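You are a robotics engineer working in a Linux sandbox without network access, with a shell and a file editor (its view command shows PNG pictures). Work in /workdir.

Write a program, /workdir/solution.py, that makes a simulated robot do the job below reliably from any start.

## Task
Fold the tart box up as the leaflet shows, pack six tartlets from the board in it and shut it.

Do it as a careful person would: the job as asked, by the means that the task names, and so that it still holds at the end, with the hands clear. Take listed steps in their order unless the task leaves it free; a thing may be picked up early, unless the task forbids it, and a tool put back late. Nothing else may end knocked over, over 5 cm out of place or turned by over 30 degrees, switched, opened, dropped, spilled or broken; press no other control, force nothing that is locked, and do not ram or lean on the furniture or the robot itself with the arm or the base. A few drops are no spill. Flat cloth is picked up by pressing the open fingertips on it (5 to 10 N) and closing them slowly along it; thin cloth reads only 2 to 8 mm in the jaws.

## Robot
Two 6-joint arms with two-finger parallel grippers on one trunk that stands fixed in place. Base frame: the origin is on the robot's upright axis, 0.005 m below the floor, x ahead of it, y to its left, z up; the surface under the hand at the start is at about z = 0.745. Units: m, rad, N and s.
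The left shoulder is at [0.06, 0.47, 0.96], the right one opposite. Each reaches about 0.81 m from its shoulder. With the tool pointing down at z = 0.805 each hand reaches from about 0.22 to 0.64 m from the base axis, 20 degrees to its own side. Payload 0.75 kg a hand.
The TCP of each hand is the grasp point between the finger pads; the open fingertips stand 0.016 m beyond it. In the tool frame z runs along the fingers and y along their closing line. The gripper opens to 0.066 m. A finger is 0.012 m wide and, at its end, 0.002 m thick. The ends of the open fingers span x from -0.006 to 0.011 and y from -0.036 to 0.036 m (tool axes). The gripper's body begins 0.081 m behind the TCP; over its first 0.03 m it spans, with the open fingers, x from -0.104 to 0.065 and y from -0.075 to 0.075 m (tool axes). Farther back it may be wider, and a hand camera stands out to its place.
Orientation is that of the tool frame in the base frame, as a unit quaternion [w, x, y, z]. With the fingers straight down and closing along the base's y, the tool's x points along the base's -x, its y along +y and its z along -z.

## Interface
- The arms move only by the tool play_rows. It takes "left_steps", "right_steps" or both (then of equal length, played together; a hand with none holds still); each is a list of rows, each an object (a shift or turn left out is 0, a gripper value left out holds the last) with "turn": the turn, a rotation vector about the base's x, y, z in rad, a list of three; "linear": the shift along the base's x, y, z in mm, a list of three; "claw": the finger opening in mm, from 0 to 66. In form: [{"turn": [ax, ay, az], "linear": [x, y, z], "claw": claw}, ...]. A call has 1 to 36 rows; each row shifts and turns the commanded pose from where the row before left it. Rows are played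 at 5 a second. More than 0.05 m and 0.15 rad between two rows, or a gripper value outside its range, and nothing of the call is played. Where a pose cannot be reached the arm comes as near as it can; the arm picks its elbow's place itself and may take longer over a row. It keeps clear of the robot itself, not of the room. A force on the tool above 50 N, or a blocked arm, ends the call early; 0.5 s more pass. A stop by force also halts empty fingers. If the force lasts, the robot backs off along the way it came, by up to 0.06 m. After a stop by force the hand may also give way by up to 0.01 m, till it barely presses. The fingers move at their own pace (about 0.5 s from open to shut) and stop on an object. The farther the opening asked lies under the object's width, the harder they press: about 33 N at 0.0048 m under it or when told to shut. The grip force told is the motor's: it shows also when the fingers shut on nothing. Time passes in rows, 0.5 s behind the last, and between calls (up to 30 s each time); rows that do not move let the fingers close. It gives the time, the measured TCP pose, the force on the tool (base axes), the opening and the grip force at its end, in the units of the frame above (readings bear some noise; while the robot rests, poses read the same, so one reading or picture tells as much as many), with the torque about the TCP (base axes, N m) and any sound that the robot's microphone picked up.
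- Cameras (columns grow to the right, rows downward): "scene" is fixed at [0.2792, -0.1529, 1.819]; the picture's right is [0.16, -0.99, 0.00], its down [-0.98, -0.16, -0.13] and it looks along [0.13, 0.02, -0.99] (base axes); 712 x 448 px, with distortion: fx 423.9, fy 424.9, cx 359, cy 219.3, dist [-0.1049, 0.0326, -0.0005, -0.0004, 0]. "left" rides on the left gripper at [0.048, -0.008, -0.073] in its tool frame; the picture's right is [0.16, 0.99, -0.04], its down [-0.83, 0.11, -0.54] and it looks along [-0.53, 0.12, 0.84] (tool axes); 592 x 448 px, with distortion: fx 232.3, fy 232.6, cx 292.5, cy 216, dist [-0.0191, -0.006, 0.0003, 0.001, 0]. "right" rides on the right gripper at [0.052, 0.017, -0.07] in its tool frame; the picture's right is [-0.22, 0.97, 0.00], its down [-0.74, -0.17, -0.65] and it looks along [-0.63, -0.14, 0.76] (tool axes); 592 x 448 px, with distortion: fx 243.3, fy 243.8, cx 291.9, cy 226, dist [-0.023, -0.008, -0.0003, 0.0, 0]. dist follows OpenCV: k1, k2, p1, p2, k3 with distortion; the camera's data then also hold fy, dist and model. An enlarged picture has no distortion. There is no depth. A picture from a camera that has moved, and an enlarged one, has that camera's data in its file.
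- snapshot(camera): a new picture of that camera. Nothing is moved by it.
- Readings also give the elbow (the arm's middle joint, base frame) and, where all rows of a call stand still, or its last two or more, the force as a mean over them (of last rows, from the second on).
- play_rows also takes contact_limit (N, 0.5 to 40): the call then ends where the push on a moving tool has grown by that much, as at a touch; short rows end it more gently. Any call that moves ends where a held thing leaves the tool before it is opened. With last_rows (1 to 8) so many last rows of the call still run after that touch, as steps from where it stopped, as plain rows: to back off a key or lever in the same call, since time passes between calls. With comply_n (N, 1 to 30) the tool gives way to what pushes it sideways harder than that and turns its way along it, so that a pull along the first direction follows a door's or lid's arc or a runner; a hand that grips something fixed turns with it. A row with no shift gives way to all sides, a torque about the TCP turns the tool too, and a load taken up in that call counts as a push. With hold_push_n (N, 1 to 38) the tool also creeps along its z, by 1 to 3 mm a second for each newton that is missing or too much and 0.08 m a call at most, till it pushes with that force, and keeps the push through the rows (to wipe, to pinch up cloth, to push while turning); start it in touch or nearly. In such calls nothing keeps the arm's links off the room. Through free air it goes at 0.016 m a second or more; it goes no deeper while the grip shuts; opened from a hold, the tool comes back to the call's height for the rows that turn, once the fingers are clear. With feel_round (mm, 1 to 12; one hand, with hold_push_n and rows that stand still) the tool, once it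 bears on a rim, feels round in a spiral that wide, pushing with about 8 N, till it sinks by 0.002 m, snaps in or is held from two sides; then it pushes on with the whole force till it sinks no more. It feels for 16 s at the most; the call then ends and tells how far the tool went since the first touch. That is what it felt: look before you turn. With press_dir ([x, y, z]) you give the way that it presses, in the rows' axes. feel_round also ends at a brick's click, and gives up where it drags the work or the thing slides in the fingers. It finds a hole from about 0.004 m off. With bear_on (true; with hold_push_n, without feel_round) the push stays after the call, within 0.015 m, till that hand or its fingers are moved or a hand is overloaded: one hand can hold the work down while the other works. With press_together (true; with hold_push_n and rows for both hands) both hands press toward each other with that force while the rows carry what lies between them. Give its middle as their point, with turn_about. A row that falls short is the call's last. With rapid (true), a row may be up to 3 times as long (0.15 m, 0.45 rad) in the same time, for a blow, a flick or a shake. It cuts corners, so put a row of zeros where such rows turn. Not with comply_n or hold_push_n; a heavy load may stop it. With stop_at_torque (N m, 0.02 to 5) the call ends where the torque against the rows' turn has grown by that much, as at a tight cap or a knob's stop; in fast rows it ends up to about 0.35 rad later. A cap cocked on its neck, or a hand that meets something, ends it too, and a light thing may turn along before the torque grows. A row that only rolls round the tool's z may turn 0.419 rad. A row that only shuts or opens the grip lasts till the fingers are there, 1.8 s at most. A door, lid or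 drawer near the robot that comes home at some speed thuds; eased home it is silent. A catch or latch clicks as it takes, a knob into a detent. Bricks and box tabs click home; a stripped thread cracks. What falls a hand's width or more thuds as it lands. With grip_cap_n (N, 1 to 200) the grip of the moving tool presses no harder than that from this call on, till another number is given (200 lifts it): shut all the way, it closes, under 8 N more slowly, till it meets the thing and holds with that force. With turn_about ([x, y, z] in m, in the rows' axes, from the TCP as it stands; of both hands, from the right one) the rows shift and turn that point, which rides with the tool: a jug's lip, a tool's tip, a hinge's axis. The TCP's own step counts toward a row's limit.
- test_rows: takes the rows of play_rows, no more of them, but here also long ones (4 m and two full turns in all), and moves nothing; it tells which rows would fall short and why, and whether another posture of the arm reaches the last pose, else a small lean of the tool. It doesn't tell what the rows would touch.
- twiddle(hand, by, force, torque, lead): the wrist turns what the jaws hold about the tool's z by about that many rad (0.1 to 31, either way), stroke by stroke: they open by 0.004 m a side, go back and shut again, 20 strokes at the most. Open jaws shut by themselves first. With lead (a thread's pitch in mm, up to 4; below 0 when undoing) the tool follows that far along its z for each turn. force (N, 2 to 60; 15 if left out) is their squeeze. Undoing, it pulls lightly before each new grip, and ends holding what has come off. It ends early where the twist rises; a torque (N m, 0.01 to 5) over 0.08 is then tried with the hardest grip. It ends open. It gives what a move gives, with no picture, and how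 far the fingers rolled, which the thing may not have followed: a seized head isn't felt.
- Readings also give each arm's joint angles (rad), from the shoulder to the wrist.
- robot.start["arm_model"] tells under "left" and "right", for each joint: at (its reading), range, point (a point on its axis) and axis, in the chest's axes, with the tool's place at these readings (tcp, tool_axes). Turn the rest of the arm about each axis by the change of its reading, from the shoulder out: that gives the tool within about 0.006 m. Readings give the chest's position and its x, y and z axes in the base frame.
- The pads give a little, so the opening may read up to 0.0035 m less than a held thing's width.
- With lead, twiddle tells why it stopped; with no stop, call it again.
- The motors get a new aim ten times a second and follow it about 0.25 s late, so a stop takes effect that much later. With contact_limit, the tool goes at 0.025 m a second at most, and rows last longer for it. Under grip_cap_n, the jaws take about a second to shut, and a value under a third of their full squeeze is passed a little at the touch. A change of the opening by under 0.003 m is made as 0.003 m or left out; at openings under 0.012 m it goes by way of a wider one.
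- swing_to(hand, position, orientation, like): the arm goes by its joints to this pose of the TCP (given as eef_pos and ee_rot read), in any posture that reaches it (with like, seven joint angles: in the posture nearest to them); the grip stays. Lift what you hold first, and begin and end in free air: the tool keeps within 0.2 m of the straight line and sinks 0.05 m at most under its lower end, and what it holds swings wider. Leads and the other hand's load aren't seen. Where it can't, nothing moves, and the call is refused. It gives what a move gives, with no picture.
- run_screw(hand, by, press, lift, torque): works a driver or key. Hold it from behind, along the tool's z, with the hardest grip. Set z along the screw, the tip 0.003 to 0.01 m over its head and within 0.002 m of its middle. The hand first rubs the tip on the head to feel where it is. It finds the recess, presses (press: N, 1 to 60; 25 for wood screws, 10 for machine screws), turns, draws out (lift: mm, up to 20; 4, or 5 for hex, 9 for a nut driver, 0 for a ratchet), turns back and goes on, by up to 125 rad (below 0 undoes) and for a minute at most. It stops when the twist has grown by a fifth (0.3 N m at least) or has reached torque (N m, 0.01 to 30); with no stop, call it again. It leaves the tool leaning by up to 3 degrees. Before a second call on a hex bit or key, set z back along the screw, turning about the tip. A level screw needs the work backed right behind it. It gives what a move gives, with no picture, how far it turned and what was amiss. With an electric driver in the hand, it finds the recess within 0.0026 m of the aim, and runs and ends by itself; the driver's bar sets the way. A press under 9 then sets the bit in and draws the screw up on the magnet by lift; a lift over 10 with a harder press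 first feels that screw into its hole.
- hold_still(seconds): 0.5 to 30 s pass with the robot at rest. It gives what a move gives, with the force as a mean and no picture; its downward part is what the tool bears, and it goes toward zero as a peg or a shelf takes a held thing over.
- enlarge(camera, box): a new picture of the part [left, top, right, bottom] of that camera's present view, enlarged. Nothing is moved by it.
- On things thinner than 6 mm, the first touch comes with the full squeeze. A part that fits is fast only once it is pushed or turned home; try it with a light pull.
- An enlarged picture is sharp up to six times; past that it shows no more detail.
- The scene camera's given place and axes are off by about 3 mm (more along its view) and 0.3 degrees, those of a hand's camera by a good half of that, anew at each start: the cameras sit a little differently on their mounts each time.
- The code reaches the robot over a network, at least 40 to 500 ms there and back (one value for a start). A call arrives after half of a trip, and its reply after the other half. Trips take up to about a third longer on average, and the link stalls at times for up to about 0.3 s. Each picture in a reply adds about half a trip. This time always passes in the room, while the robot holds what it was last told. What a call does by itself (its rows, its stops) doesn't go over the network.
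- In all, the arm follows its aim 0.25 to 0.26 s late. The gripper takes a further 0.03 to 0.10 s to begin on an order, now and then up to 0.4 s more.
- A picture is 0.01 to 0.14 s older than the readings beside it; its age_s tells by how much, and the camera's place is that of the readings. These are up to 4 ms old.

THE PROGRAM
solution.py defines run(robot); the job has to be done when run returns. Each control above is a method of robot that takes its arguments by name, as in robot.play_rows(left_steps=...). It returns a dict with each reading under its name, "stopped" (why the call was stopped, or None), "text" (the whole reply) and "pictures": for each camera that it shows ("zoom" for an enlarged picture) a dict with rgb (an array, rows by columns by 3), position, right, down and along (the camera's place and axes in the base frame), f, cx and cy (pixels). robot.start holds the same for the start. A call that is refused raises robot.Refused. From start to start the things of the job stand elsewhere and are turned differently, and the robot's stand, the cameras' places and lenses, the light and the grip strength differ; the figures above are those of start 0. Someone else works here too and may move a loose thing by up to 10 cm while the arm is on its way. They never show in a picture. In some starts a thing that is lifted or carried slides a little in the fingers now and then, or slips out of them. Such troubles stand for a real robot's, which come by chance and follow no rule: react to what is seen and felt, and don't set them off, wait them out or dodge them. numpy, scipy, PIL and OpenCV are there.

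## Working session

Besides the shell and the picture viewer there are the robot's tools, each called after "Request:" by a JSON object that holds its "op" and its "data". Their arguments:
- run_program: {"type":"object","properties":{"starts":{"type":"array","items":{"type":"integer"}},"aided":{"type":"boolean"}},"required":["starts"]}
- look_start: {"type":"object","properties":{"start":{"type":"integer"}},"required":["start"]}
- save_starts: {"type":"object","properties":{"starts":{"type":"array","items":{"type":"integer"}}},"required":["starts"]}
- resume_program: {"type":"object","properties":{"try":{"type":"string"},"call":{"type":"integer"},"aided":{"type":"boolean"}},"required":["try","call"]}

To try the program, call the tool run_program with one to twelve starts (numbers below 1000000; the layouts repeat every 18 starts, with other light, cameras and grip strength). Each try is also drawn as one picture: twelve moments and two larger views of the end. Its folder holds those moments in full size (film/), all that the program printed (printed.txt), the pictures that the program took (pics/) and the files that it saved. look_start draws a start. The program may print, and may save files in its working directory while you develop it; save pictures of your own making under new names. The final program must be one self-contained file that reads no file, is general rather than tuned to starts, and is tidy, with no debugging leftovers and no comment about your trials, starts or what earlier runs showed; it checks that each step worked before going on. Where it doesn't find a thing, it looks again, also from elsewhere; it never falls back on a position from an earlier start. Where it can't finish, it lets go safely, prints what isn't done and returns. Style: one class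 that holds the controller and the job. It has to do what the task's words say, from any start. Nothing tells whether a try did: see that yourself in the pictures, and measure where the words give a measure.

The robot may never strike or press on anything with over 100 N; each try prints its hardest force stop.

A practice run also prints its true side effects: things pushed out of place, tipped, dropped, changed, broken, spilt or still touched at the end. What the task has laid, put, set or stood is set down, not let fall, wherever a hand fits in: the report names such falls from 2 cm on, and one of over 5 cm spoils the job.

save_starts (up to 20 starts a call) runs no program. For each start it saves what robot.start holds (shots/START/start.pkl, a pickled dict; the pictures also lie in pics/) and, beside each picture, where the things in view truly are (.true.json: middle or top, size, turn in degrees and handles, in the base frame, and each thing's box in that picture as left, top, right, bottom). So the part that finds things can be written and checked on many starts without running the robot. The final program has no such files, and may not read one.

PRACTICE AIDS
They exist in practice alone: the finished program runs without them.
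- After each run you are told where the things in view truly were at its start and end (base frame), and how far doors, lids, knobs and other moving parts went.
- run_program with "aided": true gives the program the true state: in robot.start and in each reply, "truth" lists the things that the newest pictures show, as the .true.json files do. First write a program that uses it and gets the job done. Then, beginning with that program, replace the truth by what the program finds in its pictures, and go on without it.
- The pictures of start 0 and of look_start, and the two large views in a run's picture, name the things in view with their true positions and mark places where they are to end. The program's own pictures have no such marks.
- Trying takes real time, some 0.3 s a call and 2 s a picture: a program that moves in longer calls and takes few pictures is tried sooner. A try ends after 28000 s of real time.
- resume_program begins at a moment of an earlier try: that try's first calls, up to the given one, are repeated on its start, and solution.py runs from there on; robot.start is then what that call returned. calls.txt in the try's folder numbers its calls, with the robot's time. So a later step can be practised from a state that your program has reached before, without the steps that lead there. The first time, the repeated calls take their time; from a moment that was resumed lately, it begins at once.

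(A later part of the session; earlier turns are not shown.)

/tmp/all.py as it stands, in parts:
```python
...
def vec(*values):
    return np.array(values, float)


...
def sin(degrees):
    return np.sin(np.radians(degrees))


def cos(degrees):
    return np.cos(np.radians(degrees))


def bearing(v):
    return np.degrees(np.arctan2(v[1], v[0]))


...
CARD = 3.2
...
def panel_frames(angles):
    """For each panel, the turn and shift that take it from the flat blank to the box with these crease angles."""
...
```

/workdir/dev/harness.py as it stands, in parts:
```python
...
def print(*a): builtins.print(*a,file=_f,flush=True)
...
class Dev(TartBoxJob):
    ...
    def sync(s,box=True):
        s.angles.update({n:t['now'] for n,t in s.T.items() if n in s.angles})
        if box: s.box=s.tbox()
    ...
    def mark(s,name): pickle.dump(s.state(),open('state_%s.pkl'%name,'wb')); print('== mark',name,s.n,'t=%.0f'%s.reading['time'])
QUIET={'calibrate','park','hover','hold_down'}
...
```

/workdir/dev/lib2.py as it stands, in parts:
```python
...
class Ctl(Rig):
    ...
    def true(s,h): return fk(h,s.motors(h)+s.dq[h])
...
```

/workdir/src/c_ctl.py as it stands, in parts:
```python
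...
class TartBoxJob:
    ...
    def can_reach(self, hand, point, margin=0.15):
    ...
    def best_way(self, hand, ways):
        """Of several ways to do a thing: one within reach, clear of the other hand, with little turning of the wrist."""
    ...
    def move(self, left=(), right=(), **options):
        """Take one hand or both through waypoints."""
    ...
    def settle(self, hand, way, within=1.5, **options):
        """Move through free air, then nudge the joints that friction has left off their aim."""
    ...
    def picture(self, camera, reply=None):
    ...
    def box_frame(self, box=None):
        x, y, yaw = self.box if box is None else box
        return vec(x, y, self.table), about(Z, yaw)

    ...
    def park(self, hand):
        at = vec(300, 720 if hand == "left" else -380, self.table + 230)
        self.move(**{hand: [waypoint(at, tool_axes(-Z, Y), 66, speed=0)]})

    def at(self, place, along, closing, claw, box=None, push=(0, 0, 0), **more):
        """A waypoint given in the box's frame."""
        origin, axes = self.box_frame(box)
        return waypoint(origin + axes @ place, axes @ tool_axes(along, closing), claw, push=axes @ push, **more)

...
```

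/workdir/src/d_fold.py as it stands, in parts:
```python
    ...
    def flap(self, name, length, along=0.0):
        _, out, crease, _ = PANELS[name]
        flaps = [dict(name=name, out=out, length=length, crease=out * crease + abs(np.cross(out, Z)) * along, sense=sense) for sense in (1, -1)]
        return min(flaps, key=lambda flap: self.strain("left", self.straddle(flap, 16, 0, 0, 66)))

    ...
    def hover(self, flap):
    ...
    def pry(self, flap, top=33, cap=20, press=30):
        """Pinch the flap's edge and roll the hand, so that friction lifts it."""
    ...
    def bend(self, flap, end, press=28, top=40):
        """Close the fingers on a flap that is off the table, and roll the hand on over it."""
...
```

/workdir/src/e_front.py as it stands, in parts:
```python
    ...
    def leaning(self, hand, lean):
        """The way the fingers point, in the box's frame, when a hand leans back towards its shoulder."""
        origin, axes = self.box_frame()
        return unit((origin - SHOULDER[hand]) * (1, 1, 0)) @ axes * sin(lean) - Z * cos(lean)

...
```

```bash
cd /workdir && cat src/d_fold.py src/e_front.py dev/harness.py dev/x1.py dev/x3.py mk.sh last.sh
```

```text
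    # ---- Folding a flap with one hand: one finger holds the card down inside the crease, the other works the flap

    def straddle(self, flap, inside, height, roll, gap, claw=None, press=0.0, pull=0.0, **more):
        """The holding fingertip `inside` the crease, with the hand rolled so that the other finger rises."""
        out, sense = flap["out"], flap["sense"]
        return self.at(flap["crease"] - out * inside + Z * height, out * sin(roll) - Z * cos(roll), sense * (out * cos(roll) + Z * sin(roll)),
                       gap if claw is None else claw, finger=-sense, gap=gap, push=-press * Z - pull * out, **more)

    def flap(self, name, length, along=0.0):
        _, out, crease, _ = PANELS[name]
        flaps = [dict(name=name, out=out, length=length, crease=out * crease + abs(np.cross(out, Z)) * along, sense=sense) for sense in (1, -1)]
        return min(flaps, key=lambda flap: self.strain("left", self.straddle(flap, 16, 0, 0, 66)))

    def strain(self, hand, point):
        q = self.joints(hand, point["tcp"], point["axes"])
        return 99 if q is None else abs(q[5]) + 10 * (not self.can_reach(hand, point, 0.0))

    def hover(self, flap):
        below = self.straddle(flap, 16, 0, 0, 66)
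        ahead = unit((below["tcp"] - SHOULDER["left"]) * (1, 1, 0))
        for lean in (0, 10, 20, 30):
            along = ahead * sin(lean) - Z * cos(lean)
            point = waypoint(below["tcp"] - along * 150, tool_axes(along, below["axes"][:, 1]), 66, speed=0)
            if self.can_reach("left", point):
                break
        self.move([point] * 2)

    def hold_down(self, flap, inside, roll, press):
        self.settle("left", [self.straddle(flap, inside, 60, roll, 66, speed=35), self.straddle(flap, inside, 10, roll, 66)], within=3)
        self.move([self.straddle(flap, inside, CARD, roll, 66, press=press * k / 3, speed=5) for k in range(4)])

    def let_go(self, flap, inside, roll, press=22):
        gaps = np.r_[np.arange(self.gap("left") + 4, 64, 7), 66]
        way = [self.straddle(flap, inside, CARD, roll, gap, press=press) for gap in gaps]
        self.move(way + [self.straddle(flap, inside, CARD, roll, 66, press=press / 2), self.straddle(flap, inside, 8, roll, 66),
                         self.straddle(flap, inside, 12, 0, 66), self.straddle(flap, min(inside, 25), 60, 0, 66)])

    def pry(self, flap, top=33, cap=20, press=30):
        """Pinch the flap's edge and roll the hand, so that friction lifts it."""
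        length, angle = flap["length"], self.angles[flap["name"]]
        inside = 63.5 - length * cos(angle) - 2 * sin(angle)
        up_finger = max(length * sin(angle) - 0.7, 0)

        def roll_and_gap(a):
            edge = vec(inside + length * cos(a), length * sin(a) - 2.7)
            gap = np.sqrt(edge @ edge - up_finger ** 2)
            return bearing(edge) - bearing((gap, up_finger)), gap - 1

        self.hold_down(flap, inside, -2.3, press)
        self.move([self.straddle(flap, inside, CARD, -2.3, roll_and_gap(angle)[1], 0, press, 6)] * 7, grip_cap_n=cap)
        steps = [step for step in map(roll_and_gap, np.arange(angle + 2, 90, 3)) if step[0] < top]
        for part in np.array_split(steps, 2):
            self.move([self.straddle(flap, inside, CARD, roll, gap, 0, press + 4, 8) for roll, gap in part])
            roll, gap = part[-1]
            if self.gap("left") < gap - 10:
                break
        self.let_go(flap, inside, roll)

    def bend(self, flap, end, press=28, top=40):
        """Close the fingers on a flap that is off the table, and roll the hand on over it."""
        length, angle = flap["length"], self.angles[flap["name"]]
        inside = 60 - length * cos(angle)
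        steps = [(0, 66, angle)]
        for a in np.arange(angle, end, 0.5):
            roll = np.clip((a - 65) * 0.75, 0, top)
            face = np.linspace(0, length, 100)[:, None] * vec(cos(a), sin(a)) + vec(inside + 1.6 * sin(a), -2 - 1.6 * cos(a))
            touched = face[face @ vec(-sin(roll), cos(roll)) >= 0] @ vec(cos(roll), sin(roll))
            gap = min(touched.max(initial=1) - 1, steps[-1][1])
            if steps[-1][1] - gap >= 3 or roll - steps[-1][0] > 4 or a >= end - 0.5:
                steps.append((roll, gap, a))
        self.hold_down(flap, inside, 0, press)
        self.move([self.straddle(flap, inside, CARD, roll, gap, None, press, np.interp(a, (30, 125, 175), (2, 6, 2))) for roll, gap, a in steps],
                  grip_cap_n=200)
        self.let_go(flap, inside, steps[-1][0])
        self.angles[flap["name"]] = 0.565 * (end - 12)

    def carry(self, sign, goal):
        """Slide the box to a place by one of its side walls."""
        angle = self.angles[SIDES[sign] + " side"]
        flap = self.flap(SIDES[sign] + " side", 47.2)
        roll = angle - 90

        def grip(up, claw, box=None, **more):
            up_wall = flap["out"] * cos(angle) + Z * sin(angle)
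            return self.at(flap["crease"] + Z * 1.6 + up_wall * up, -up_wall, flap["out"] * flap["sense"], claw, box, **more)

        self.settle("left", [grip(80, 40, speed=0), grip(22, 40)])
        self.move([grip(22, 0)] * 4, grip_cap_n=200)
        count = int(max(np.linalg.norm((goal - self.box)[:2]) / 12, abs(goal - self.box)[2] / 2.5)) + 1
        self.move([grip(22, 0, box) for box in np.linspace(self.box, goal, count + 1)])
        self.box = goal
        self.move([grip(22, 15), grip(22, 30), grip(22, 30), grip(80, 30)])

    # ---- Two-handed folds

    def leaning(self, hand, lean):
        """The way the fingers point, in the box's frame, when a hand leans back towards its shoulder."""
        origin, axes = self.box_frame()
        return unit((origin - SHOULDER[hand]) * (1, 1, 0)) @ axes * sin(lean) - Z * cos(lean)

    def reaching(self, place, lean, claw=0, **more):
        """The right hand, leaning back towards its shoulder, with one finger over the other."""
        return self.at(vec(*place), self.leaning("right", lean), self.leaning("right", 90), claw, **more)

    def hold_front(self, place, lean, press):
        over = vec(*place)
        self.settle("right", [self.reaching(over + Z * 90, lean, speed=0), self.reaching(over + Z * 8, lean)], within=3, grip_cap_n=200)
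        self.move(right=[self.reaching(over, lean, push=-Z * press * k / 2, speed=5) for k in range(3)])

    def fold_ear(self, sign, end, far):
        name = f"{SIDES[sign]} {end} ear"
        way = []
        for angle in np.linspace(-15, far, 12):
            axes, shift = panel_frames({**self.angles, name: angle})[name]
            way.append(axes @ (vec(138 * sign, 0, -10) + PANELS[name][1] * np.interp(angle, (45, 135), (130, 118))) + shift)
        way = [way[0] + Z * 55] + way + [way[-2] + Z * 10, way[-3] + Z * 55]
        points = self.best_way("left", [[self.at(place + along * 20, along, about(Z, yaw)[0], 0) for place in way]
                                        for along in (self.leaning("left", lean) for lean in (0, 12, 24)) for yaw in range(0, 360, 30)])
        self.move([dict(points[0], speed=0)] + points[1:], grip_cap_n=200)


import pickle, builtins, traceback, time
np.set_printoptions(suppress=True, linewidth=200, precision=1)
_f=open('out.txt','w')
def print(*a): builtins.print(*a,file=_f,flush=True)
_s=lambda a,k=1:'('+' '.join('%.*f'%(k,x) for x in a)+')'
_n=lambda n:''.join(w[0] for w in n.split())
class Dev(TartBoxJob):
    def __init__(s,robot):
        super().__init__(robot); s.n=0; s.T={}; s.log=[]; s.tips={h:0 for h in HANDS}; s.shown={}; s.t0=None; s.quiet=False; s.take(robot.start)
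    def take(s,r):
        for t in r.get('truth',[]):
            if t['name']!='tartlet': s.T[t['name'].replace('tart box ','')]=t
        if 'truth' in r: s.fresh=[t['name'].replace('tart box ','') for t in r['truth']]; s.tarts=[t for t in r['truth'] if t['name']=='tartlet']
    def call(s,c,**k):
        s.n+=1; r=super().call(c,**k); s.take(r)
        if c!='snapshot' and c!='enlarge':
            extra=[l for l in r['text'].split('\n') if not l.startswith(('time','left_','right_','chest','left joints','right joints','stops so far'))]
            if extra: print('  !!',[e[:200] for e in extra])
        return r
    def tbox(s):
        b=s.T['tart box']; t=vec(b['centre'][0]*1000,b['centre'][1]*1000,b['yaw'])
        if s.t0 is None: s.t0=s.box-t
        return t+s.t0
    def truth(s):
        if not s.T: return ''
        d=s.tbox()-s.box; now={'box':_s(np.r_[d[:2]@about(Z,s.box[2])[:2,:2],d[2]],0)+('tilt%g'%s.T['tart box']['tilt'] if s.T['tart box']['tilt'] else '')}
        now.update({_n(n):'%.0f'%(round(t['now'])+0.) for n,t in s.T.items() if 'now' in t})
        o=' '.join('%s=%s'%kv for kv in now.items() if s.shown.get(kv[0],'0')!=kv[1]); s.shown=now; return o
    def sync(s,box=True):
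        s.angles.update({n:t['now'] for n,t in s.T.items() if n in s.angles})
        if box: s.box=s.tbox()
    def move(s,left=(),right=(),**k):
        import sys; fr=sys._getframe(1); tag=(fr.f_back if fr.f_code.co_name=='settle' else fr).f_code.co_name; n=s.n
        try: super().move(left,right,**k)
        finally:
            o='%d %s:'%(s.n,tag); c,B=s.box_frame()
            for h,w in zip(HANDS,(left,right)):
                if not len(w): continue
                p,R=s.pose(h); g=s.gap(h); sd=np.sign(w[-1]['tip'][1]); tp=lambda k:_s((p+R@vec(3,k*(g/2+1),16)-c)@B)
                o+=' %s%s%s F%s g%.1f/%.0f'%(h[0].upper(),tp(sd),tp(-sd) if sd else '',_s(s.reading[h+'_contact_force']@B,0),g,s.reading[h+'_grip_force'])
            if s.n>n and not s.quiet and tag not in QUIET: print(o,s.truth())
    def picture(s,camera,reply=None):
        p=super().picture(camera,reply); s.log.append(dict(n=s.n,pic={k:v for k,v in p.items() if k!='smooth'},state=s.state())); return p
    def state(s): return pickle.loads(pickle.dumps({k:v for k,v in s.__dict__.items() if k not in('robot','log','reading')}))
    def look(s,*a,**k):
        b=s.box.copy(); an=dict(s.angles); r=super().look(*a,**k); d=s.box-b
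        print('%d look moved'%s.n,_s(np.r_[d[:2]@about(Z,b[2])[:2,:2],d[2]]),' '.join('%s~%.0f'%(_n(n),v) for n,v in s.angles.items() if v!=an[n]),'sd',_s(r[0]),r[1].sum(),r[2].sum(),s.truth()); return r
    def mark(s,name): pickle.dump(s.state(),open('state_%s.pkl'%name,'wb')); print('== mark',name,s.n,'t=%.0f'%s.reading['time'])
QUIET={'calibrate','park','hover','hold_down'}
STATE=None
def run(robot):
    g=Dev(robot)
    if STATE: g.__dict__.update(pickle.loads(STATE)); g.take(robot.start)
    try: exp(g)
    except Trouble as e: print('TROUBLE',e,[f.name for f in traceback.extract_tb(e.__traceback__)])
    except Exception: print(traceback.format_exc()[-700:])
    finally: g.mark('end'); pickle.dump(g.log,open('log.pkl','wb'))
def side(g,sign):
    name=SIDES[sign]+' side'; f=g.flap(name,47.2); g.hover(f); g.look('left')
    for k in range(5):
        if g.angles[name]>24: break
        g.pry(f); g.hover(f); g.angles[name]+=10; g.look('left',{name:15}); g.sync(False)
    g.bend(f,135); g.hover(f); g.look('left',{name:15}); g.sync(False)
def exp(g):
    if not STATE: start(g)
    side(g,1); g.mark('s1'); g.carry(1,vec(385,200,10)); side(g,-1); g.mark('s2')
def start(g):
    for h in HANDS: g.wake(h)
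    print(g.find_blank(g.picture('scene')),g.box,g.table); g.tbox(); print(g.t0)
    g.park('right'); g.calibrate('left',8); g.park('left'); g.calibrate('right',6); g.park('right'); g.mark('cal')
def exp(g):
    g.lead={h:np.outer((1,-1),JOINT_STICTION) for h in HANDS}; g.sync(False)
    for sg in (-1,1):
        g.hold_front((-45*sg,-165,CARD),25,15); g.fold_ear(sg,'front',140)
        g.move([dict(g.at(vec(0,40,140),-Z,X*1,0),speed=0)],[g.reaching((-45*sg,-165,30),25)])
    g.park('right'); g.sync(False); g.mark('ears')
    f=g.flap('inner wall',44.8); print(f); g.hover(f); g.look('left'); g.pry(f,cap=14); g.sync(False); g.hover(f); g.look('left'); g.mark('pre')
    g.picture('scene')
#!/bin/bash
# usage: mk.sh exp.py [run-number mark]   (dev build; with run+mark embeds the saved state for resume_program)
cd /workdir; cat src/[a-w]_*.py dev/harness.py $1 > solution.py
if [ -n "$2" ]; then python3 - <<P >> solution.py
import glob,pickle,sys
d=glob.glob('runs/$2*')[0]; b=open(d+'/state_$3.pkl','rb').read(); print('STATE=%r'%b); print(d,pickle.loads(b)['n'],file=sys.stderr)
P
fi
python3 -m py_compile solution.py
#!/bin/bash
ls -d /workdir/runs/* | sort | tail -${1:-1} | head -1
```

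```bash
cd /workdir && ls runs/033_start12 runs/033_start12/* | head -80; cat runs/033_start12/out.txt; python3 -c "
import json
d=json.load(open('shots/12/pics/000_scene.true.json'))
for t in d: print(t)
" | cut -c1-420; nproc; free -g
```

```text
runs/033_start12/calls.txt
runs/033_start12/film.png
runs/033_start12/log.pkl
runs/033_start12/out.txt
runs/033_start12/printed.txt
runs/033_start12/solution.py
runs/033_start12/state_ears.pkl
runs/033_start12/state_end.pkl
runs/033_start12/state_pre.pkl

runs/033_start12:
calls.txt
film
film.png
log.pkl
out.txt
pics
printed.txt
solution.py
state_ears.pkl
state_end.pkl
state_pre.pkl

runs/033_start12/film:
00_289s.png
01_289s.png
02_306s.png
03_306s.png
04_323s.png
05_323s.png
06_342s.png
07_342s.png
08_351s.png
09_351s.png
10_351s.png
11_351s.png

runs/033_start12/pics:
157_left.json
157_left.png
170_left.json
170_left.png
181_left.json
181_left.png
182_scene.json
182_scene.png
124 hold_front: R(43.6 -166.5 10.2) F(-7 -7 3) g0.0/26 
125 hold_front: R(43.5 -165.2 2.6) F(-14 -15 25) g0.0/25 
126 fold_ear: L(-70.9 -85.2 90.0) F(1 -1 -4) g0.0/23 lfe=67
127 exp: L(1.9 36.9 139.7) F(0 -1 -3) g0.0/24 R(43.6 -167.0 26.4) F(5 4 -3) g0.0/25 
128 hold_front: R(-46.8 -163.7 10.1) F(-1 0 3) g0.0/26 
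129 hold_front: R(-47.0 -163.6 3.1) F(0 -1 19) g0.0/26 
130 fold_ear: L(87.3 -83.9 89.6) F(1 -1 -3) g0.0/23 rfe=64 rs=62
131 exp: L(0.8 41.0 138.9) F(2 -2 -2) g0.0/23 R(-48.6 -166.4 25.2) F(-0 -0 -3) g0.0/25 box=(1 -1 0)
== mark ears 132 t=323
{'name': 'inner wall', 'out': array([-0., -1., -0.]), 'length': 44.8, 'crease': array([   0. , -140.5,    0. ]), 'sense': -1}
134 look moved (1.5 -0.5 0.2)  sd (0.2 0.2 0.1) 157 23 box=(-1 -0 0)
139 pry: L(0.9 -124.2 2.0)(1.0 -185.6 -0.7) F(5 -14 25) g59.5/13 
140 pry: L(0.4 -123.9 1.9)(0.5 -182.4 16.1) F(9 -20 25) g58.2/11 ls=68 wt=10 iw=10
141 pry: L(0.5 -124.6 2.0)(0.6 -173.5 32.0) F(6 -18 23) g55.4/12 wt=12 iw=32
142 let_go: L(1.8 -122.3 60.5)(2.1 -190.2 60.8) F(1 -1 -4) g65.9/0 box=(-1 1 0) wt=0 iw=10
144 look moved (0.2 1.7 -0.2)  sd (0.1 0.2 0.1) 178 15 box=(-1 -1 0)
== mark pre 144 t=350
== mark end 145 t=350
time_s
things
2
               total        used        free      shared  buff/cache   available
Mem:               3           0           3           0           0           3
Swap:              0           0           0
```

View /workdir/start0/pics/000_scene.png

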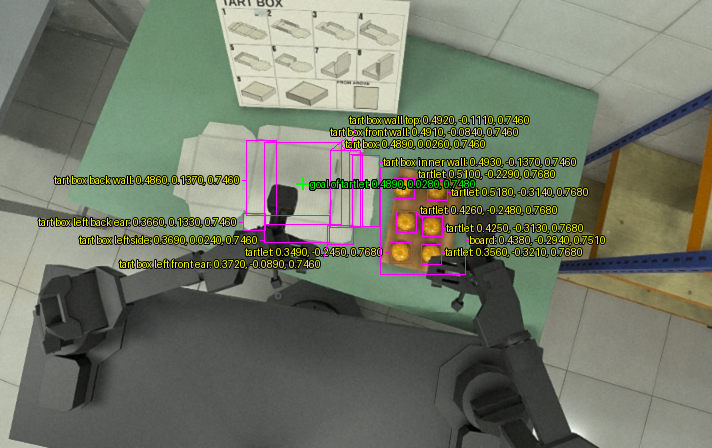

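```bash
cd /workdir && python3 -c "
import json
d=json.load(open('shots/12/pics/000_scene.true.json'))
for t in d['things']: print(t)
" | cut -c1-520; ls pics | head -50; ls runs/001_start0/pics | head -30
```

```text
{'name': 'tart box', 'centre': [0.401, 0.203, 0.748], 'size': [0.193, 0.173, 0.003], 'yaw': 17.0, 'tilt': 0, 'foot_top_z': [0.747, 0.75], 'box': [311, 221, 384, 287]}
{'name': 'tartlet', 'centre': [0.444, -0.282, 0.769], 'size': [0.05, 0.05, 0.022], 'yaw': -179.0, 'tilt': 0, 'foot_top_z': [0.759, 0.78], 'box': [395, 108, 411, 124]}
{'name': 'tart box inside', 'top': [0.4, 0.205, 0.75], 'size': [0.166, 0.136], 'yaw': 17.0}
{'name': 'tartlet', 'centre': [0.501, -0.198, 0.769], 'size': [0.05, 0.05, 0.022], 'yaw': -59.0, 'tilt': 0, 'foot_top_z': [0.759, 0.78], 'box': [369, 122, 384, 137]}
{'name': 'tartlet', 'centre': [0.411, -0.204, 0.769], 'size': [0.05, 0.05, 0.022], 'yaw': -67.0, 'tilt': 0, 'foot_top_z': [0.759, 0.78], 'box': [394, 131, 410, 147]}
{'name': 'tartlet', 'centre': [0.58, -0.148, 0.769], 'size': [0.05, 0.05, 0.022], 'yaw': 57.0, 'tilt': 0, 'foot_top_z': [0.759, 0.78], 'box': [340, 124, 356, 140]}
{'name': 'tartlet', 'centre': [0.498, -0.091, 0.769], 'size': [0.05, 0.05, 0.022], 'yaw': -15.0, 'tilt': 0, 'foot_top_z': [0.759, 0.78], 'box': [355, 149, 370, 165]}
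{'name': 'tartlet', 'centre': [0.424, -0.144, 0.769], 'size': [0.05, 0.05, 0.022], 'yaw': 8.0, 'tilt': 0, 'foot_top_z': [0.759, 0.78]}
{'name': 'tart box left front ear', 'centre': [0.319, 0.06, 0.748], 'handles': [[0.335, 0.041, 0.748]], 'moves': 'turns', 'axis': [-0.96, -0.3, 0.0], 'pivot': [0.31, 0.088, 0.748], 'now': -0.0, 'shut_open': [90.0, 0.0], 'box': [385, 213, 400, 234]}
{'name': 'board', 'centre': [0.479, -0.18, 0.753], 'size': [0.17, 0.25, 0.012], 'yaw': -45.0, 'tilt': 0, 'foot_top_z': [0.747, 0.759], 'box': [336, 106, 421, 173]}
{'name': 'tart box left side', 'centre': [0.286, 0.168, 0.748], 'moves': 'turns', 'axis': [-0.3, 0.96, 0.0], 'pivot': [0.309, 0.175, 0.748], 'now': 0.0, 'shut_open': [90.0, 0.0], 'box': [376, 231, 399, 288]}
{'name': 'tart box front wall', 'centre': [0.433, 0.098, 0.748], 'moves': 'turns', 'axis': [-0.96, -0.3, 0.0], 'pivot': [0.426, 0.12, 0.748], 'now': -0.0, 'shut_open': [90.0, 0.0], 'box': [323, 206, 387, 230]}
{'name': 'tart box wall top', 'centre': [0.441, 0.072, 0.748], 'moves': 'turns', 'axis': [-0.96, -0.3, 0.0], 'pivot': [0.44, 0.075, 0.748], 'now': -0.0, 'shut_open': [90.0, 0.0], 'box': [326, 205, 386, 216]}
{'name': 'tart box inner wall', 'centre': [0.449, 0.047, 0.748], 'handles': [[0.454, 0.032, 0.748]], 'moves': 'turns', 'axis': [-0.96, -0.3, 0.0], 'pivot': [0.442, 0.069, 0.748], 'now': 0.0, 'shut_open': [90.0, 0.0], 'box': [326, 191, 387, 214]}
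{'name': 'tart box left back ear', 'centre': [0.254, 0.272, 0.748], 'handles': [[0.257, 0.294, 0.748]], 'moves': 'turns', 'axis': [0.96, 0.3, 0.0], 'pivot': [0.261, 0.247, 0.748], 'now': 0.0, 'shut_open': [90.0, 0.0], 'box': [375, 286, 391, 306]}
{'name': 'tart box right front ear', 'centre': [0.549, 0.131, 0.748], 'handles': [[0.551, 0.108, 0.748]], 'moves': 'turns', 'axis': [-0.96, -0.3, 0.0], 'pivot': [0.541, 0.159, 0.748], 'now': -0.0, 'shut_open': [90.0, 0.0], 'box': [308, 203, 324, 222]}
000_left.json
000_left.png
000_right.json
000_right.png
000_scene.json
000_scene.png
001_zoom.json
001_zoom.png
002_zoom.json
002_zoom.png
003_zoom.json
003_zoom.png
004_zoom.json
004_zoom.png
005_zoom.json
005_zoom.png
006_zoom.json
006_zoom.png
007_zoom.json
007_zoom.png
008_zoom.json
008_zoom.png
```

View /workdir/runs/033_start12/film.png

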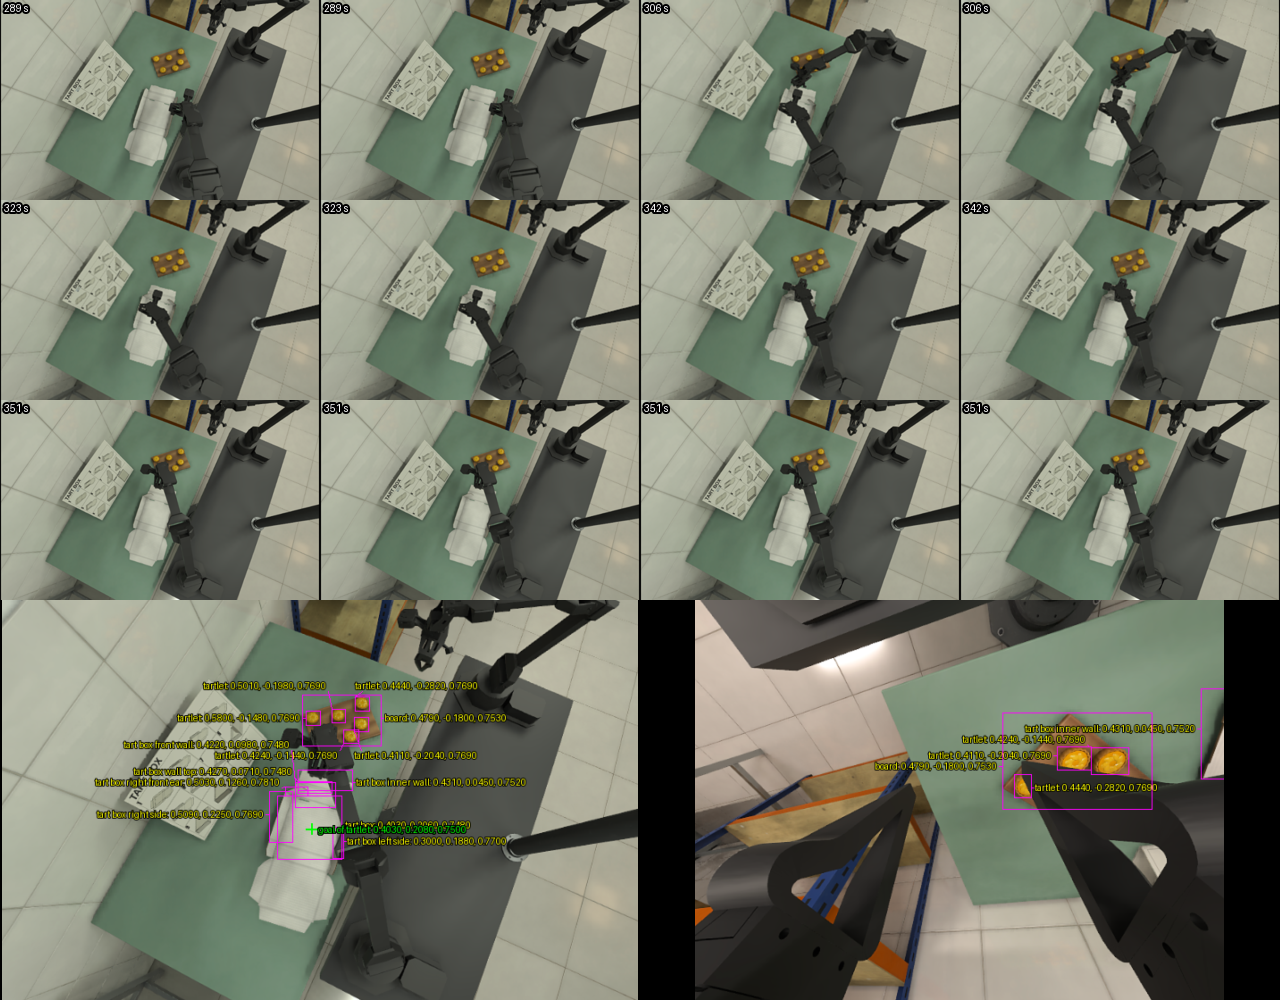

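```bash
cd /workdir && python3 -c "
from PIL import Image
for i in range(1,9): print(i, Image.open('runs/001_start0/pics/00%d_zoom.png'%i).size)"; cat mont.py; ls pics
```

```text
1 (712, 449)
2 (712, 449)
3 (712, 449)
4 (712, 449)
5 (712, 449)
6 (712, 449)
7 (712, 449)
8 (712, 449)
import sys
from PIL import Image
def mont(files,out,cols=2,scale=1.0):
    ims=[Image.open(f).convert('RGB') for f in files]
    w=max(i.width for i in ims);h=max(i.height for i in ims)
    rows=(len(ims)+cols-1)//cols
    M=Image.new('RGB',(w*cols,h*rows))
    for k,i in enumerate(ims): M.paste(i,((k%cols)*w,(k//cols)*h))
    if scale!=1: M=M.resize((int(M.width*scale),int(M.height*scale)),Image.LANCZOS)
    M.save(out)
if __name__=='__main__':
    mont(sys.argv[4:],sys.argv[1],int(sys.argv[2]),float(sys.argv[3]))
```

View /workdir/runs/001_start0/pics/001_zoom.png

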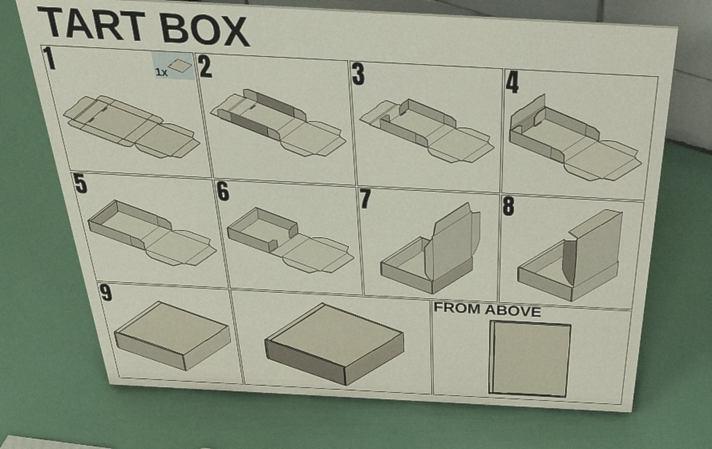

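```bash
cd /workdir && cat >> src/e_front.py <<'E'

    def hold_base(self, x, y, press):
        def way(closing, lean):
            along = self.leaning("left", lean)
            return [self.at(vec(x, y, height), along - closing * (along @ closing), closing, 66, push=-Z * push, speed=speed)
                    for height, push, speed in ((90, 0, 0), (12, 0, 25), (CARD, 0, 5), (CARD, press / 2, 5), (CARD, press, 5))]

        points = self.best_way("left", [way(closing, lean) for closing in (X, -X) for lean in (10, 20)])
        self.settle("left", points[:2], within=3)
        self.move(points[2:])
E
cat > dev/x4.py <<'E'
QUIET|={'hold_base'}
def exp(g):
    g.sync(False)
    g.hold_base(-35,55,28)
    x=-75
    P=lambda s,z,lean,**k: g.at(vec(x,s-86.5,z),Y*sin(lean)-Z*cos(lean),Y,0,**k)
    print([g.can_reach('right',P(s,40,l)) for s in (-100,20) for l in (20,30,40)])
    g.settle('right',[P(-115,90,38,speed=0),P(-112,5,38)],grip_cap_n=200)
    for s,z,f in [(-104,3,0),(-98,4,3),(-92,20,3),(-82,35,3),(-66,45,4),(-40,45,5),(-15,42,6),(-4,38,8),(-4,52,6),(5,58,5),(14,57,4)]:
        g.move(right=[P(s,z,38,push=Y*f,speed=6)])
    g.move(right=[P(14,50,38,push=Y*3-Z*8,speed=4)])
    g.move(right=[P(14,50,38,push=Y*3-Z*16,speed=4)])
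    g.picture('left'); g.mark('S1')
E
./mk.sh dev/x4.py 033 pre
```

```text
runs/033_start12 144
```

Request:
{"op": "resume_program", "data": {"try": "033_start12", "call": 144, "aided": true}}

```text
start 12: the program ran to its end; ended at 379 s after 19 calls; force stops 0; side effects: tart box is still touched; tart box front is still touched; picture: runs/034_start12/film.png
truly, at the start (base frame, m): tart box middle [0.401, 0.203, 0.748], turned 17.0 degrees; tartlet middle [0.444, -0.282, 0.769], turned -179.0 degrees; tart box inside top [0.4, 0.205, 0.75], turned 17.0 degrees; tartlet middle [0.501, -0.198, 0.769], turned -59.0 degrees; tartlet middle [0.411, -0.204, 0.769], turned -67.0 degrees; tartlet middle [0.58, -0.148, 0.769], turned 57.0 degrees; tartlet middle [0.498, -0.091, 0.769], turned -15.0 degrees; tartlet middle [0.424, -0.144, 0.769], turned 8.0 degrees; tart box left front ear middle [0.319, 0.06, 0.748], turned to -0.0 degrees (shut 90.0, open 0.0); board middle [0.479, -0.18, 0.753], turned -45.0 degrees; tart box left side middle [0.286, 0.168, 0.748], turned to 0.0 degrees (shut 90.0, open 0.0); tart box front wall middle [0.433, 0.098, 0.748], turned to -0.0 degrees (shut 90.0, open 0.0); tart box wall top middle [0.441, 0.072, 0.748], turned to -0.0 degrees (shut 90.0, open 0.0); tart box inner wall middle [0.449, 0.047, 0.748], turned to 0.0 degrees (shut 90.0, open 0.0); tart box left back ear middle [0.254, 0.272, 0.748], turned to 0.0 degrees (shut 90.0, open 0.0); tart box right front ear middle [0.549, 0.131, 0.748], turned to -0.0 degrees (shut 90.0, open 0.0)
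truly, at the end (base frame, m): tart box middle [0.403, 0.207, 0.748], turned 10.0 degrees; tartlet middle [0.444, -0.282, 0.769], turned -179.0 degrees; tart box inside top [0.403, 0.209, 0.75], turned 10.0 degrees; tartlet middle [0.501, -0.198, 0.769], turned -59.0 degrees; tartlet middle [0.411, -0.204, 0.769], turned -67.0 degrees; tartlet middle [0.58, -0.148, 0.769], turned 57.0 degrees; tartlet middle [0.498, -0.091, 0.769], turned -15.0 degrees; tartlet middle [0.424, -0.144, 0.769], turned 8.0 degrees; tart box left front ear middle [0.317, 0.133, 0.776], turned to 150.1 degrees (shut 90.0, open 0.0); tart box back wall middle [0.384, 0.316, 0.748], turned to 0.0 degrees (shut 90.0, open 0.0); tart box wall top middle [0.415, 0.142, 0.795], turned to 3.4 degrees (shut 90.0, open 0.0); tart box inner wall middle [0.411, 0.16, 0.813], turned to 21.8 degrees (shut 90.0, open 0.0); tart box front wall middle [0.416, 0.131, 0.77], turned to 112.9 degrees (shut 90.0, open 0.0); tart box left back ear middle [0.276, 0.296, 0.768], turned to -0.6 degrees (shut 90.0, open 0.0); tart box left side middle [0.295, 0.188, 0.768], turned to 56.7 degrees (shut 90.0, open 0.0); tart box right back ear middle [0.493, 0.335, 0.767], turned to 0.0 degrees (shut 90.0, open 0.0)
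truly, parts that move: tart box left front ear turns from 90 (shut) to 0 (open) degrees: -0 at the start, -0.7 to 150.2 on the way, 150.1 at the end; tart box left side turns from 90 (shut) to 0 (open) degrees: 0 at the start, 0 to 69.2 on the way, 56.7 at the end; tart box front wall turns from 90 (shut) to 0 (open) degrees: -0 at the start, -0.2 to 112.9 on the way, 112.9 at the end; tart box wall top turns from 90 (shut) to 0 (open) degrees: -0 at the start, -0.9 to 13.8 on the way, 3.4 at the end; tart box inner wall turns from 90 (shut) to 0 (open) degrees: 0 at the start, -0.1 to 46.1 on the way, 21.8 at the end; tart box left back ear turns from 90 (shut) to 0 (open) degrees: 0 at the start, -0.6 to 0 on the way, -0.6 at the end; tart box right front ear turns from 90 (shut) to 0 (open) degrees: -0 at the start, -0.1 to 63.9 on the way, 63.9 at the end; tart box back wall turns from 90 (shut) to 0 (open) degrees: 0 at the start, 0 to 0 on the way, 0 at the end
```

```bash
cd /workdir && cat $(./last.sh)/out.txt
```

```text
[True, True, True, False, True, True]
147 exp: R(-73.3 -199.2 3.9) F(-5 -4 4) g0.0/26 
148 exp: R(-74.9 -199.7 3.3) F(1 1 -3) g0.0/26 
149 exp: R(-75.6 -199.0 4.2) F(-0 0 -5) g0.0/26 
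150 exp: R(-74.3 -191.1 3.2) F(-5 -6 3) g0.0/26 
151 exp: R(-74.6 -187.6 1.6) F(-9 -14 4) g0.0/26 box=(-1 -0 0) wt=-1 iw=8
152 exp: R(-73.7 -183.8 17.4) F(-4 -8 -3) g0.0/26 fw=1 wt=5 iw=19
153 exp: R(-73.7 -171.6 37.0) F(-2 -7 -1) g0.0/26 fw=3 wt=14 iw=33
154 exp: R(-73.0 -154.1 47.4) F(-8 -10 3) g0.0/26 fw=11 wt=13 iw=46
155 exp: R(-70.1 -129.3 46.4) F(-7 -10 2) g0.0/25 fw=44 wt=6 iw=28
156 exp: R(-71.8 -94.9 54.6) F(-6 -11 6) g0.0/25 lfe=86 ls=63 fw=83 wt=2 iw=21
157 exp: R(-71.8 -81.7 55.0) F(-5 -11 6) g0.0/26 lfe=105 fw=97 iw=20
158 exp: R(-77.2 -85.0 55.4) F(3 -1 -5) g0.0/26 lfe=98 fw=93
159 exp: R(-75.8 -78.6 60.2) F(-8 -12 2) g0.0/26 lfe=107 fw=98
160 exp: R(-74.2 -69.9 60.3) F(-9 -13 3) g0.0/26 lfe=124 ls=61 fw=103 wt=6 iw=24
161 exp: R(-74.5 -66.1 59.1) F(-1 -2 14) g0.0/26 lfe=128 ls=59 fw=106 wt=8 iw=29
162 exp: R(-74.9 -66.0 53.7) F(2 -1 19) g0.0/26 lfe=146 ls=57 fw=111 wt=7 iw=24
== mark S1 163 t=378
== mark end 163 t=378
```

```bash
cd /workdir
cat > dev/x4.py <<'E'
QUIET|={'hold_base'}
def exp(g):
    g.sync(False)
    f=g.flap('inner wall',44.8)
    for k in range(3):
        if g.angles['inner wall']>22: break
        g.pry(f,cap=12,top=40); g.sync()
    g.bend(f,135); g.sync(); g.mark('b1')
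    a,s=panel_frames(g.angles)['inner wall']; e=a@vec(0,-185.3,1.6)+s-vec(0,-133.5,1.6); print(e)
    f=g.flap('wall top',np.linalg.norm(e)); g.angles['wall top']=bearing((-e[1],e[2]))
    g.bend(f,170); g.sync(); g.hover(f); g.mark('b2')
E
./mk.sh dev/x4.py 033 pre
```

```text
runs/033_start12 144
```

Request:
{"op": "resume_program", "data": {"try": "033_start12", "call": 144, "aided": true}}

```text
start 12: the program ran to its end; ended at 401 s after 15 calls; force stops 0; side effects: none; picture: runs/035_start12/film.png
truly, at the start (base frame, m): tart box middle [0.401, 0.203, 0.748], turned 17.0 degrees; tartlet middle [0.444, -0.282, 0.769], turned -179.0 degrees; tart box inside top [0.4, 0.205, 0.75], turned 17.0 degrees; tartlet middle [0.501, -0.198, 0.769], turned -59.0 degrees; tartlet middle [0.411, -0.204, 0.769], turned -67.0 degrees; tartlet middle [0.58, -0.148, 0.769], turned 57.0 degrees; tartlet middle [0.498, -0.091, 0.769], turned -15.0 degrees; tartlet middle [0.424, -0.144, 0.769], turned 8.0 degrees; tart box left front ear middle [0.319, 0.06, 0.748], turned to -0.0 degrees (shut 90.0, open 0.0); board middle [0.479, -0.18, 0.753], turned -45.0 degrees; tart box left side middle [0.286, 0.168, 0.748], turned to 0.0 degrees (shut 90.0, open 0.0); tart box front wall middle [0.433, 0.098, 0.748], turned to -0.0 degrees (shut 90.0, open 0.0); tart box wall top middle [0.441, 0.072, 0.748], turned to -0.0 degrees (shut 90.0, open 0.0); tart box inner wall middle [0.449, 0.047, 0.748], turned to 0.0 degrees (shut 90.0, open 0.0); tart box left back ear middle [0.254, 0.272, 0.748], turned to 0.0 degrees (shut 90.0, open 0.0); tart box right front ear middle [0.549, 0.131, 0.748], turned to -0.0 degrees (shut 90.0, open 0.0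)
truly, at the end (base frame, m): tart box middle [0.403, 0.206, 0.748], turned 10.0 degrees; tartlet middle [0.444, -0.282, 0.769], turned -179.0 degrees; tart box inside top [0.403, 0.208, 0.75], turned 10.0 degrees; tartlet middle [0.501, -0.198, 0.769], turned -59.0 degrees; tartlet middle [0.411, -0.204, 0.769], turned -67.0 degrees; tartlet middle [0.58, -0.148, 0.769], turned 57.0 degrees; tartlet middle [0.498, -0.091, 0.769], turned -15.0 degrees; tartlet middle [0.424, -0.144, 0.769], turned 8.0 degrees; tart box inner wall middle [0.428, 0.064, 0.771], turned to 74.1 degrees (shut 90.0, open 0.0); tart box right front ear middle [0.512, 0.126, 0.783], turned to 60.3 degrees (shut 90.0, open 0.0); tart box wall top middle [0.427, 0.071, 0.748], turned to 5.3 degrees (shut 90.0, open 0.0); tart box left front ear middle [0.332, 0.096, 0.783], turned to 63.5 degrees (shut 90.0, open 0.0); tart box front wall middle [0.422, 0.097, 0.748], turned to -0.0 degrees (shut 90.0, open 0.0); tart box right side middle [0.514, 0.225, 0.766], turned to 48.5 degrees (shut 90.0, open 0.0); tart box left side middle [0.294, 0.187, 0.767], turned to 53.6 degrees (shut 90.0, open 0.0); board middle [0.479, -0.18, 0.753], turned -45.0 degrees
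truly, parts that move: tart box left front ear turns from 90 (shut) to 0 (open) degrees: -0 at the start, -0 to 73.1 on the way, 63.5 at the end; tart box left side turns from 90 (shut) to 0 (open) degrees: 0 at the start, 0 to 68.5 on the way, 53.6 at the end; tart box front wall turns from 90 (shut) to 0 (open) degrees: -0 at the start, -0.1 to -0 on the way, -0 at the end; tart box wall top turns from 90 (shut) to 0 (open) degrees: -0 at the start, -0 to 11.2 on the way, 5.3 at the end; tart box inner wall turns from 90 (shut) to 0 (open) degrees: 0 at the start, 0 to 142.9 on the way, 74.1 at the end; tart box left back ear turns from 90 (shut) to 0 (open) degrees: 0 at the start, 0 to 0 on the way, 0 at the end; tart box right front ear turns from 90 (shut) to 0 (open) degrees: -0 at the start, -0 to 72.2 on the way, 60.3 at the end; tart box right side turns from 90 (shut) to 0 (open) degrees: 62.2 at the start, 48.5 to 62.2 on the way, 48.5 at the end
```

```bash
cd /workdir && cat $(./last.sh)/out.txt
```

```text
147 pry: L(0.9 -121.1 1.8)(1.1 -186.4 -1.0) F(4 -12 24) g63.4/10 box=(-1 -2 0)
148 pry: L(0.8 -120.6 1.9)(1.0 -179.6 21.6) F(8 -19 28) g60.2/10 wt=9 iw=31
149 pry: L(0.7 -120.9 2.4)(0.8 -164.4 36.2) F(5 -17 24) g53.1/9 box=(-1 -1 0) wt=3 iw=66
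150 let_go: L(1.8 -122.6 61.5)(1.7 -190.5 61.8) F(3 -2 -4) g65.9/0 wt=0 iw=31
153 bend: L(-0.5 -120.7 2.6)(-0.4 -131.3 11.5) F(2 -11 27) g11.8/0 box=(0 0 0) lfe=73 wt=4 iw=137 rfe=72 rs=61
154 let_go: L(1.5 -121.1 59.6)(1.6 -189.0 60.0) F(1 -1 -4) g65.9/0 lfe=67 wt=2 iw=73 rfe=64
== mark b1 154 t=385
[  0.  -18.7  43.4]
157 bend: L(1.1 -89.3 2.5)(1.2 -94.3 6.6) F(-0 -3 29) g4.5/0 lfe=66 ls=55 wt=11 iw=143 rfe=65 rs=55
158 let_go: L(0.4 -110.2 61.9)(0.4 -178.1 62.1) F(0 -1 -4) g65.9/0 lfe=64 ls=54 wt=5 iw=74 rfe=60 rs=48
== mark b2 159 t=401
== mark end 159 t=401
```

```bash
cd /workdir
cat > dev/x4.py <<'E'
QUIET|={'hold_base'}
def exp(g):
    g.sync()
    g.hold_base(-35,55,28)
    x=-40
    P=lambda s,z,lean,**k: g.at(vec(x,s-86.5,z),Y*sin(lean)-Z*cos(lean),Y,0,**k)
    g.quiet=True; g.settle('right',[P(-85,90,38,speed=0),P(-68,5,38)],grip_cap_n=200); g.quiet=False
    for s,z,f in [(-58,3,6),(-54,20,6),(-42,28,4),(-25,32,4),(-14,34,4),(-4,36,6),(2,36,8),(8,36,8),(-10,36,0),(-45,36,0)]:
        g.move(right=[P(s,z,38,push=Y*f,speed=6)])
    g.move([g.at(vec(-35,55,110),-Z,g.wanted['left'][1][:,1]@g.box_frame()[1],66)],[P(-70,90,38)])
    g.park('right'); g.sync()
    g.hover(g.flap('front wall',47)); g.picture('left'); g.mark('up')
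E
./mk.sh dev/x4.py 035 b1
```

```text
runs/035_start12 154
```

Request:
{"op": "resume_program", "data": {"try": "035_start12", "call": 154, "aided": true}}

```text
start 12: the program ran to its end; ended at 417 s after 18 calls; force stops 0; side effects: none; picture: runs/036_start12/film.png
truly, at the start (base frame, m): tart box middle [0.401, 0.203, 0.748], turned 17.0 degrees; tartlet middle [0.444, -0.282, 0.769], turned -179.0 degrees; tart box inside top [0.4, 0.205, 0.75], turned 17.0 degrees; tartlet middle [0.501, -0.198, 0.769], turned -59.0 degrees; tartlet middle [0.411, -0.204, 0.769], turned -67.0 degrees; tartlet middle [0.58, -0.148, 0.769], turned 57.0 degrees; tartlet middle [0.498, -0.091, 0.769], turned -15.0 degrees; tartlet middle [0.424, -0.144, 0.769], turned 8.0 degrees; tart box left front ear middle [0.319, 0.06, 0.748], turned to -0.0 degrees (shut 90.0, open 0.0); board middle [0.479, -0.18, 0.753], turned -45.0 degrees; tart box left side middle [0.286, 0.168, 0.748], turned to 0.0 degrees (shut 90.0, open 0.0); tart box front wall middle [0.433, 0.098, 0.748], turned to -0.0 degrees (shut 90.0, open 0.0); tart box wall top middle [0.441, 0.072, 0.748], turned to -0.0 degrees (shut 90.0, open 0.0); tart box inner wall middle [0.449, 0.047, 0.748], turned to 0.0 degrees (shut 90.0, open 0.0); tart box left back ear middle [0.254, 0.272, 0.748], turned to 0.0 degrees (shut 90.0, open 0.0); tart box right front ear middle [0.549, 0.131, 0.748], turned to -0.0 degrees (shut 90.0, open 0.0)
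truly, at the end (base frame, m): tart box middle [0.403, 0.207, 0.748], turned 10.0 degrees; tartlet middle [0.444, -0.282, 0.769], turned -179.0 degrees; tart box inside top [0.402, 0.208, 0.75], turned 10.0 degrees; tartlet middle [0.501, -0.198, 0.769], turned -59.0 degrees; tartlet middle [0.411, -0.204, 0.769], turned -67.0 degrees; tartlet middle [0.58, -0.148, 0.769], turned 57.0 degrees; tartlet middle [0.498, -0.091, 0.769], turned -15.0 degrees; tartlet middle [0.424, -0.144, 0.769], turned 8.0 degrees; tart box inner wall middle [0.428, 0.06, 0.77], turned to 69.0 degrees (shut 90.0, open 0.0); tart box right front ear middle [0.503, 0.127, 0.781], turned to 63.9 degrees (shut 90.0, open 0.0); tart box left front ear middle [0.336, 0.099, 0.782], turned to 67.4 degrees (shut 90.0, open 0.0); tart box front wall middle [0.422, 0.098, 0.748], turned to 0.1 degrees (shut 90.0, open 0.0); tart box wall top middle [0.426, 0.072, 0.748], turned to 0.3 degrees (shut 90.0, open 0.0); tart box right side middle [0.509, 0.225, 0.769], turned to 60.6 degrees (shut 90.0, open 0.0); tart box left side middle [0.297, 0.188, 0.769], turned to 62.0 degrees (shut 90.0, open 0.0); tart box back wall middle [0.384, 0.315, 0.748], turned to -0.0 degrees (shut 90.0, open 0.0)
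truly, parts that move: tart box left front ear turns from 90 (shut) to 0 (open) degrees: -0 at the start, -0 to 90.2 on the way, 67.4 at the end; tart box left side turns from 90 (shut) to 0 (open) degrees: 0 at the start, 0 to 68.5 on the way, 62 at the end; tart box front wall turns from 90 (shut) to 0 (open) degrees: -0 at the start, -0.1 to 10.5 on the way, 0.1 at the end; tart box wall top turns from 90 (shut) to 0 (open) degrees: -0 at the start, -0 to 9.3 on the way, 0.3 at the end; tart box inner wall turns from 90 (shut) to 0 (open) degrees: 0 at the start, 0 to 137.2 on the way, 69 at the end; tart box left back ear turns from 90 (shut) to 0 (open) degrees: 0 at the start, -0.6 to 0 on the way, -0.6 at the end; tart box right front ear turns from 90 (shut) to 0 (open) degrees: -0 at the start, -0 to 72.2 on the way, 63.9 at the end; tart box right side turns from 90 (shut) to 0 (open) degrees: 62.2 at the start, 60.6 to 62.2 on the way, 60.6 at the end
```

```bash
cd /workdir && cat $(./last.sh)/out.txt
```

```text
159 exp: R(-41.8 -143.1 4.3) F(-9 -13 3) g0.0/26 wt=1 iw=78
160 exp: R(-40.0 -141.2 14.8) F(4 -3 -6) g0.0/26 fw=10 wt=2 iw=80
161 exp: R(-38.6 -127.8 28.8) F(-8 -9 1) g0.0/26 fw=5 wt=5 iw=113
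162 exp: R(-38.6 -108.5 36.2) F(-8 -10 3) g0.0/26 lfe=72 wt=7 iw=127 rfe=72
163 exp: R(-45.2 -91.8 37.1) F(-7 -9 3) g0.0/26 lfe=70 fw=0 wt=0 iw=85 rfe=66
164 exp: R(-47.4 -79.7 41.6) F(-8 -9 2) g0.0/26 lfe=74 ls=64 iw=74 rfe=64
165 exp: R(-50.8 -69.0 46.4) F(-7 -10 4) g0.0/25 lfe=84 ls=59
166 exp: R(-50.9 -62.4 46.9) F(-8 -10 3) g0.0/26 lfe=90
167 exp: R(-39.8 -97.1 33.4) F(10 10 -4) g0.0/26 lfe=67 ls=62
168 exp: R(-40.5 -130.3 34.0) F(8 8 -4) g0.0/26 iw=69
169 exp: L(-33.1 53.8 114.0) F(-0 1 -4) g65.9/0 R(-40.8 -157.1 87.3) F(8 7 -2) g0.0/26 box=(0 1 0)
== mark up 172 t=417
== mark end 172 t=417
```

```bash
cd /workdir && cat > dev/x4.py <<'E'
QUIET|={'hold_base'}
def exp(g):
    g.sync()
    g.hold_base(-35,55,30)
    x=-70
    P=lambda s,z,lean,**k: g.at(vec(x,s-86.5,z),Y*sin(lean)-Z*cos(lean),Y,0,**k)
    g.quiet=True; g.settle('right',[P(-85,90,40,speed=0),P(-66,4,40)],grip_cap_n=200); g.quiet=False
    def A(a,N,T):
        r=vec(0,-cos(a),sin(a)); t=vec(0,sin(a),cos(a)); p=r*57
        return P(p[1],p[2]+1.6,np.interp(a,(0,90),(40,30)),push=-r*N+t*T,speed=5)
    g.move(right=[A(1,0,0),A(1,6,0),A(1,12,0)])
    for a in range(0,90,15):
        g.move(right=[A(a+k,12,4) for k in (5,10,15)])
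    g.move(right=[A(95,12,4)])
    g.picture('left')
    g.move(right=[A(100,20,4)])
    g.move([g.at(vec(-35,55,110),-Z,g.wanted['left'][1][:,1]@g.box_frame()[1],66)])
    g.picture('left'); g.picture('right'); g.mark('S1')
E
./mk.sh dev/x4.py 035 b1
```

```text
runs/035_start12 154
```

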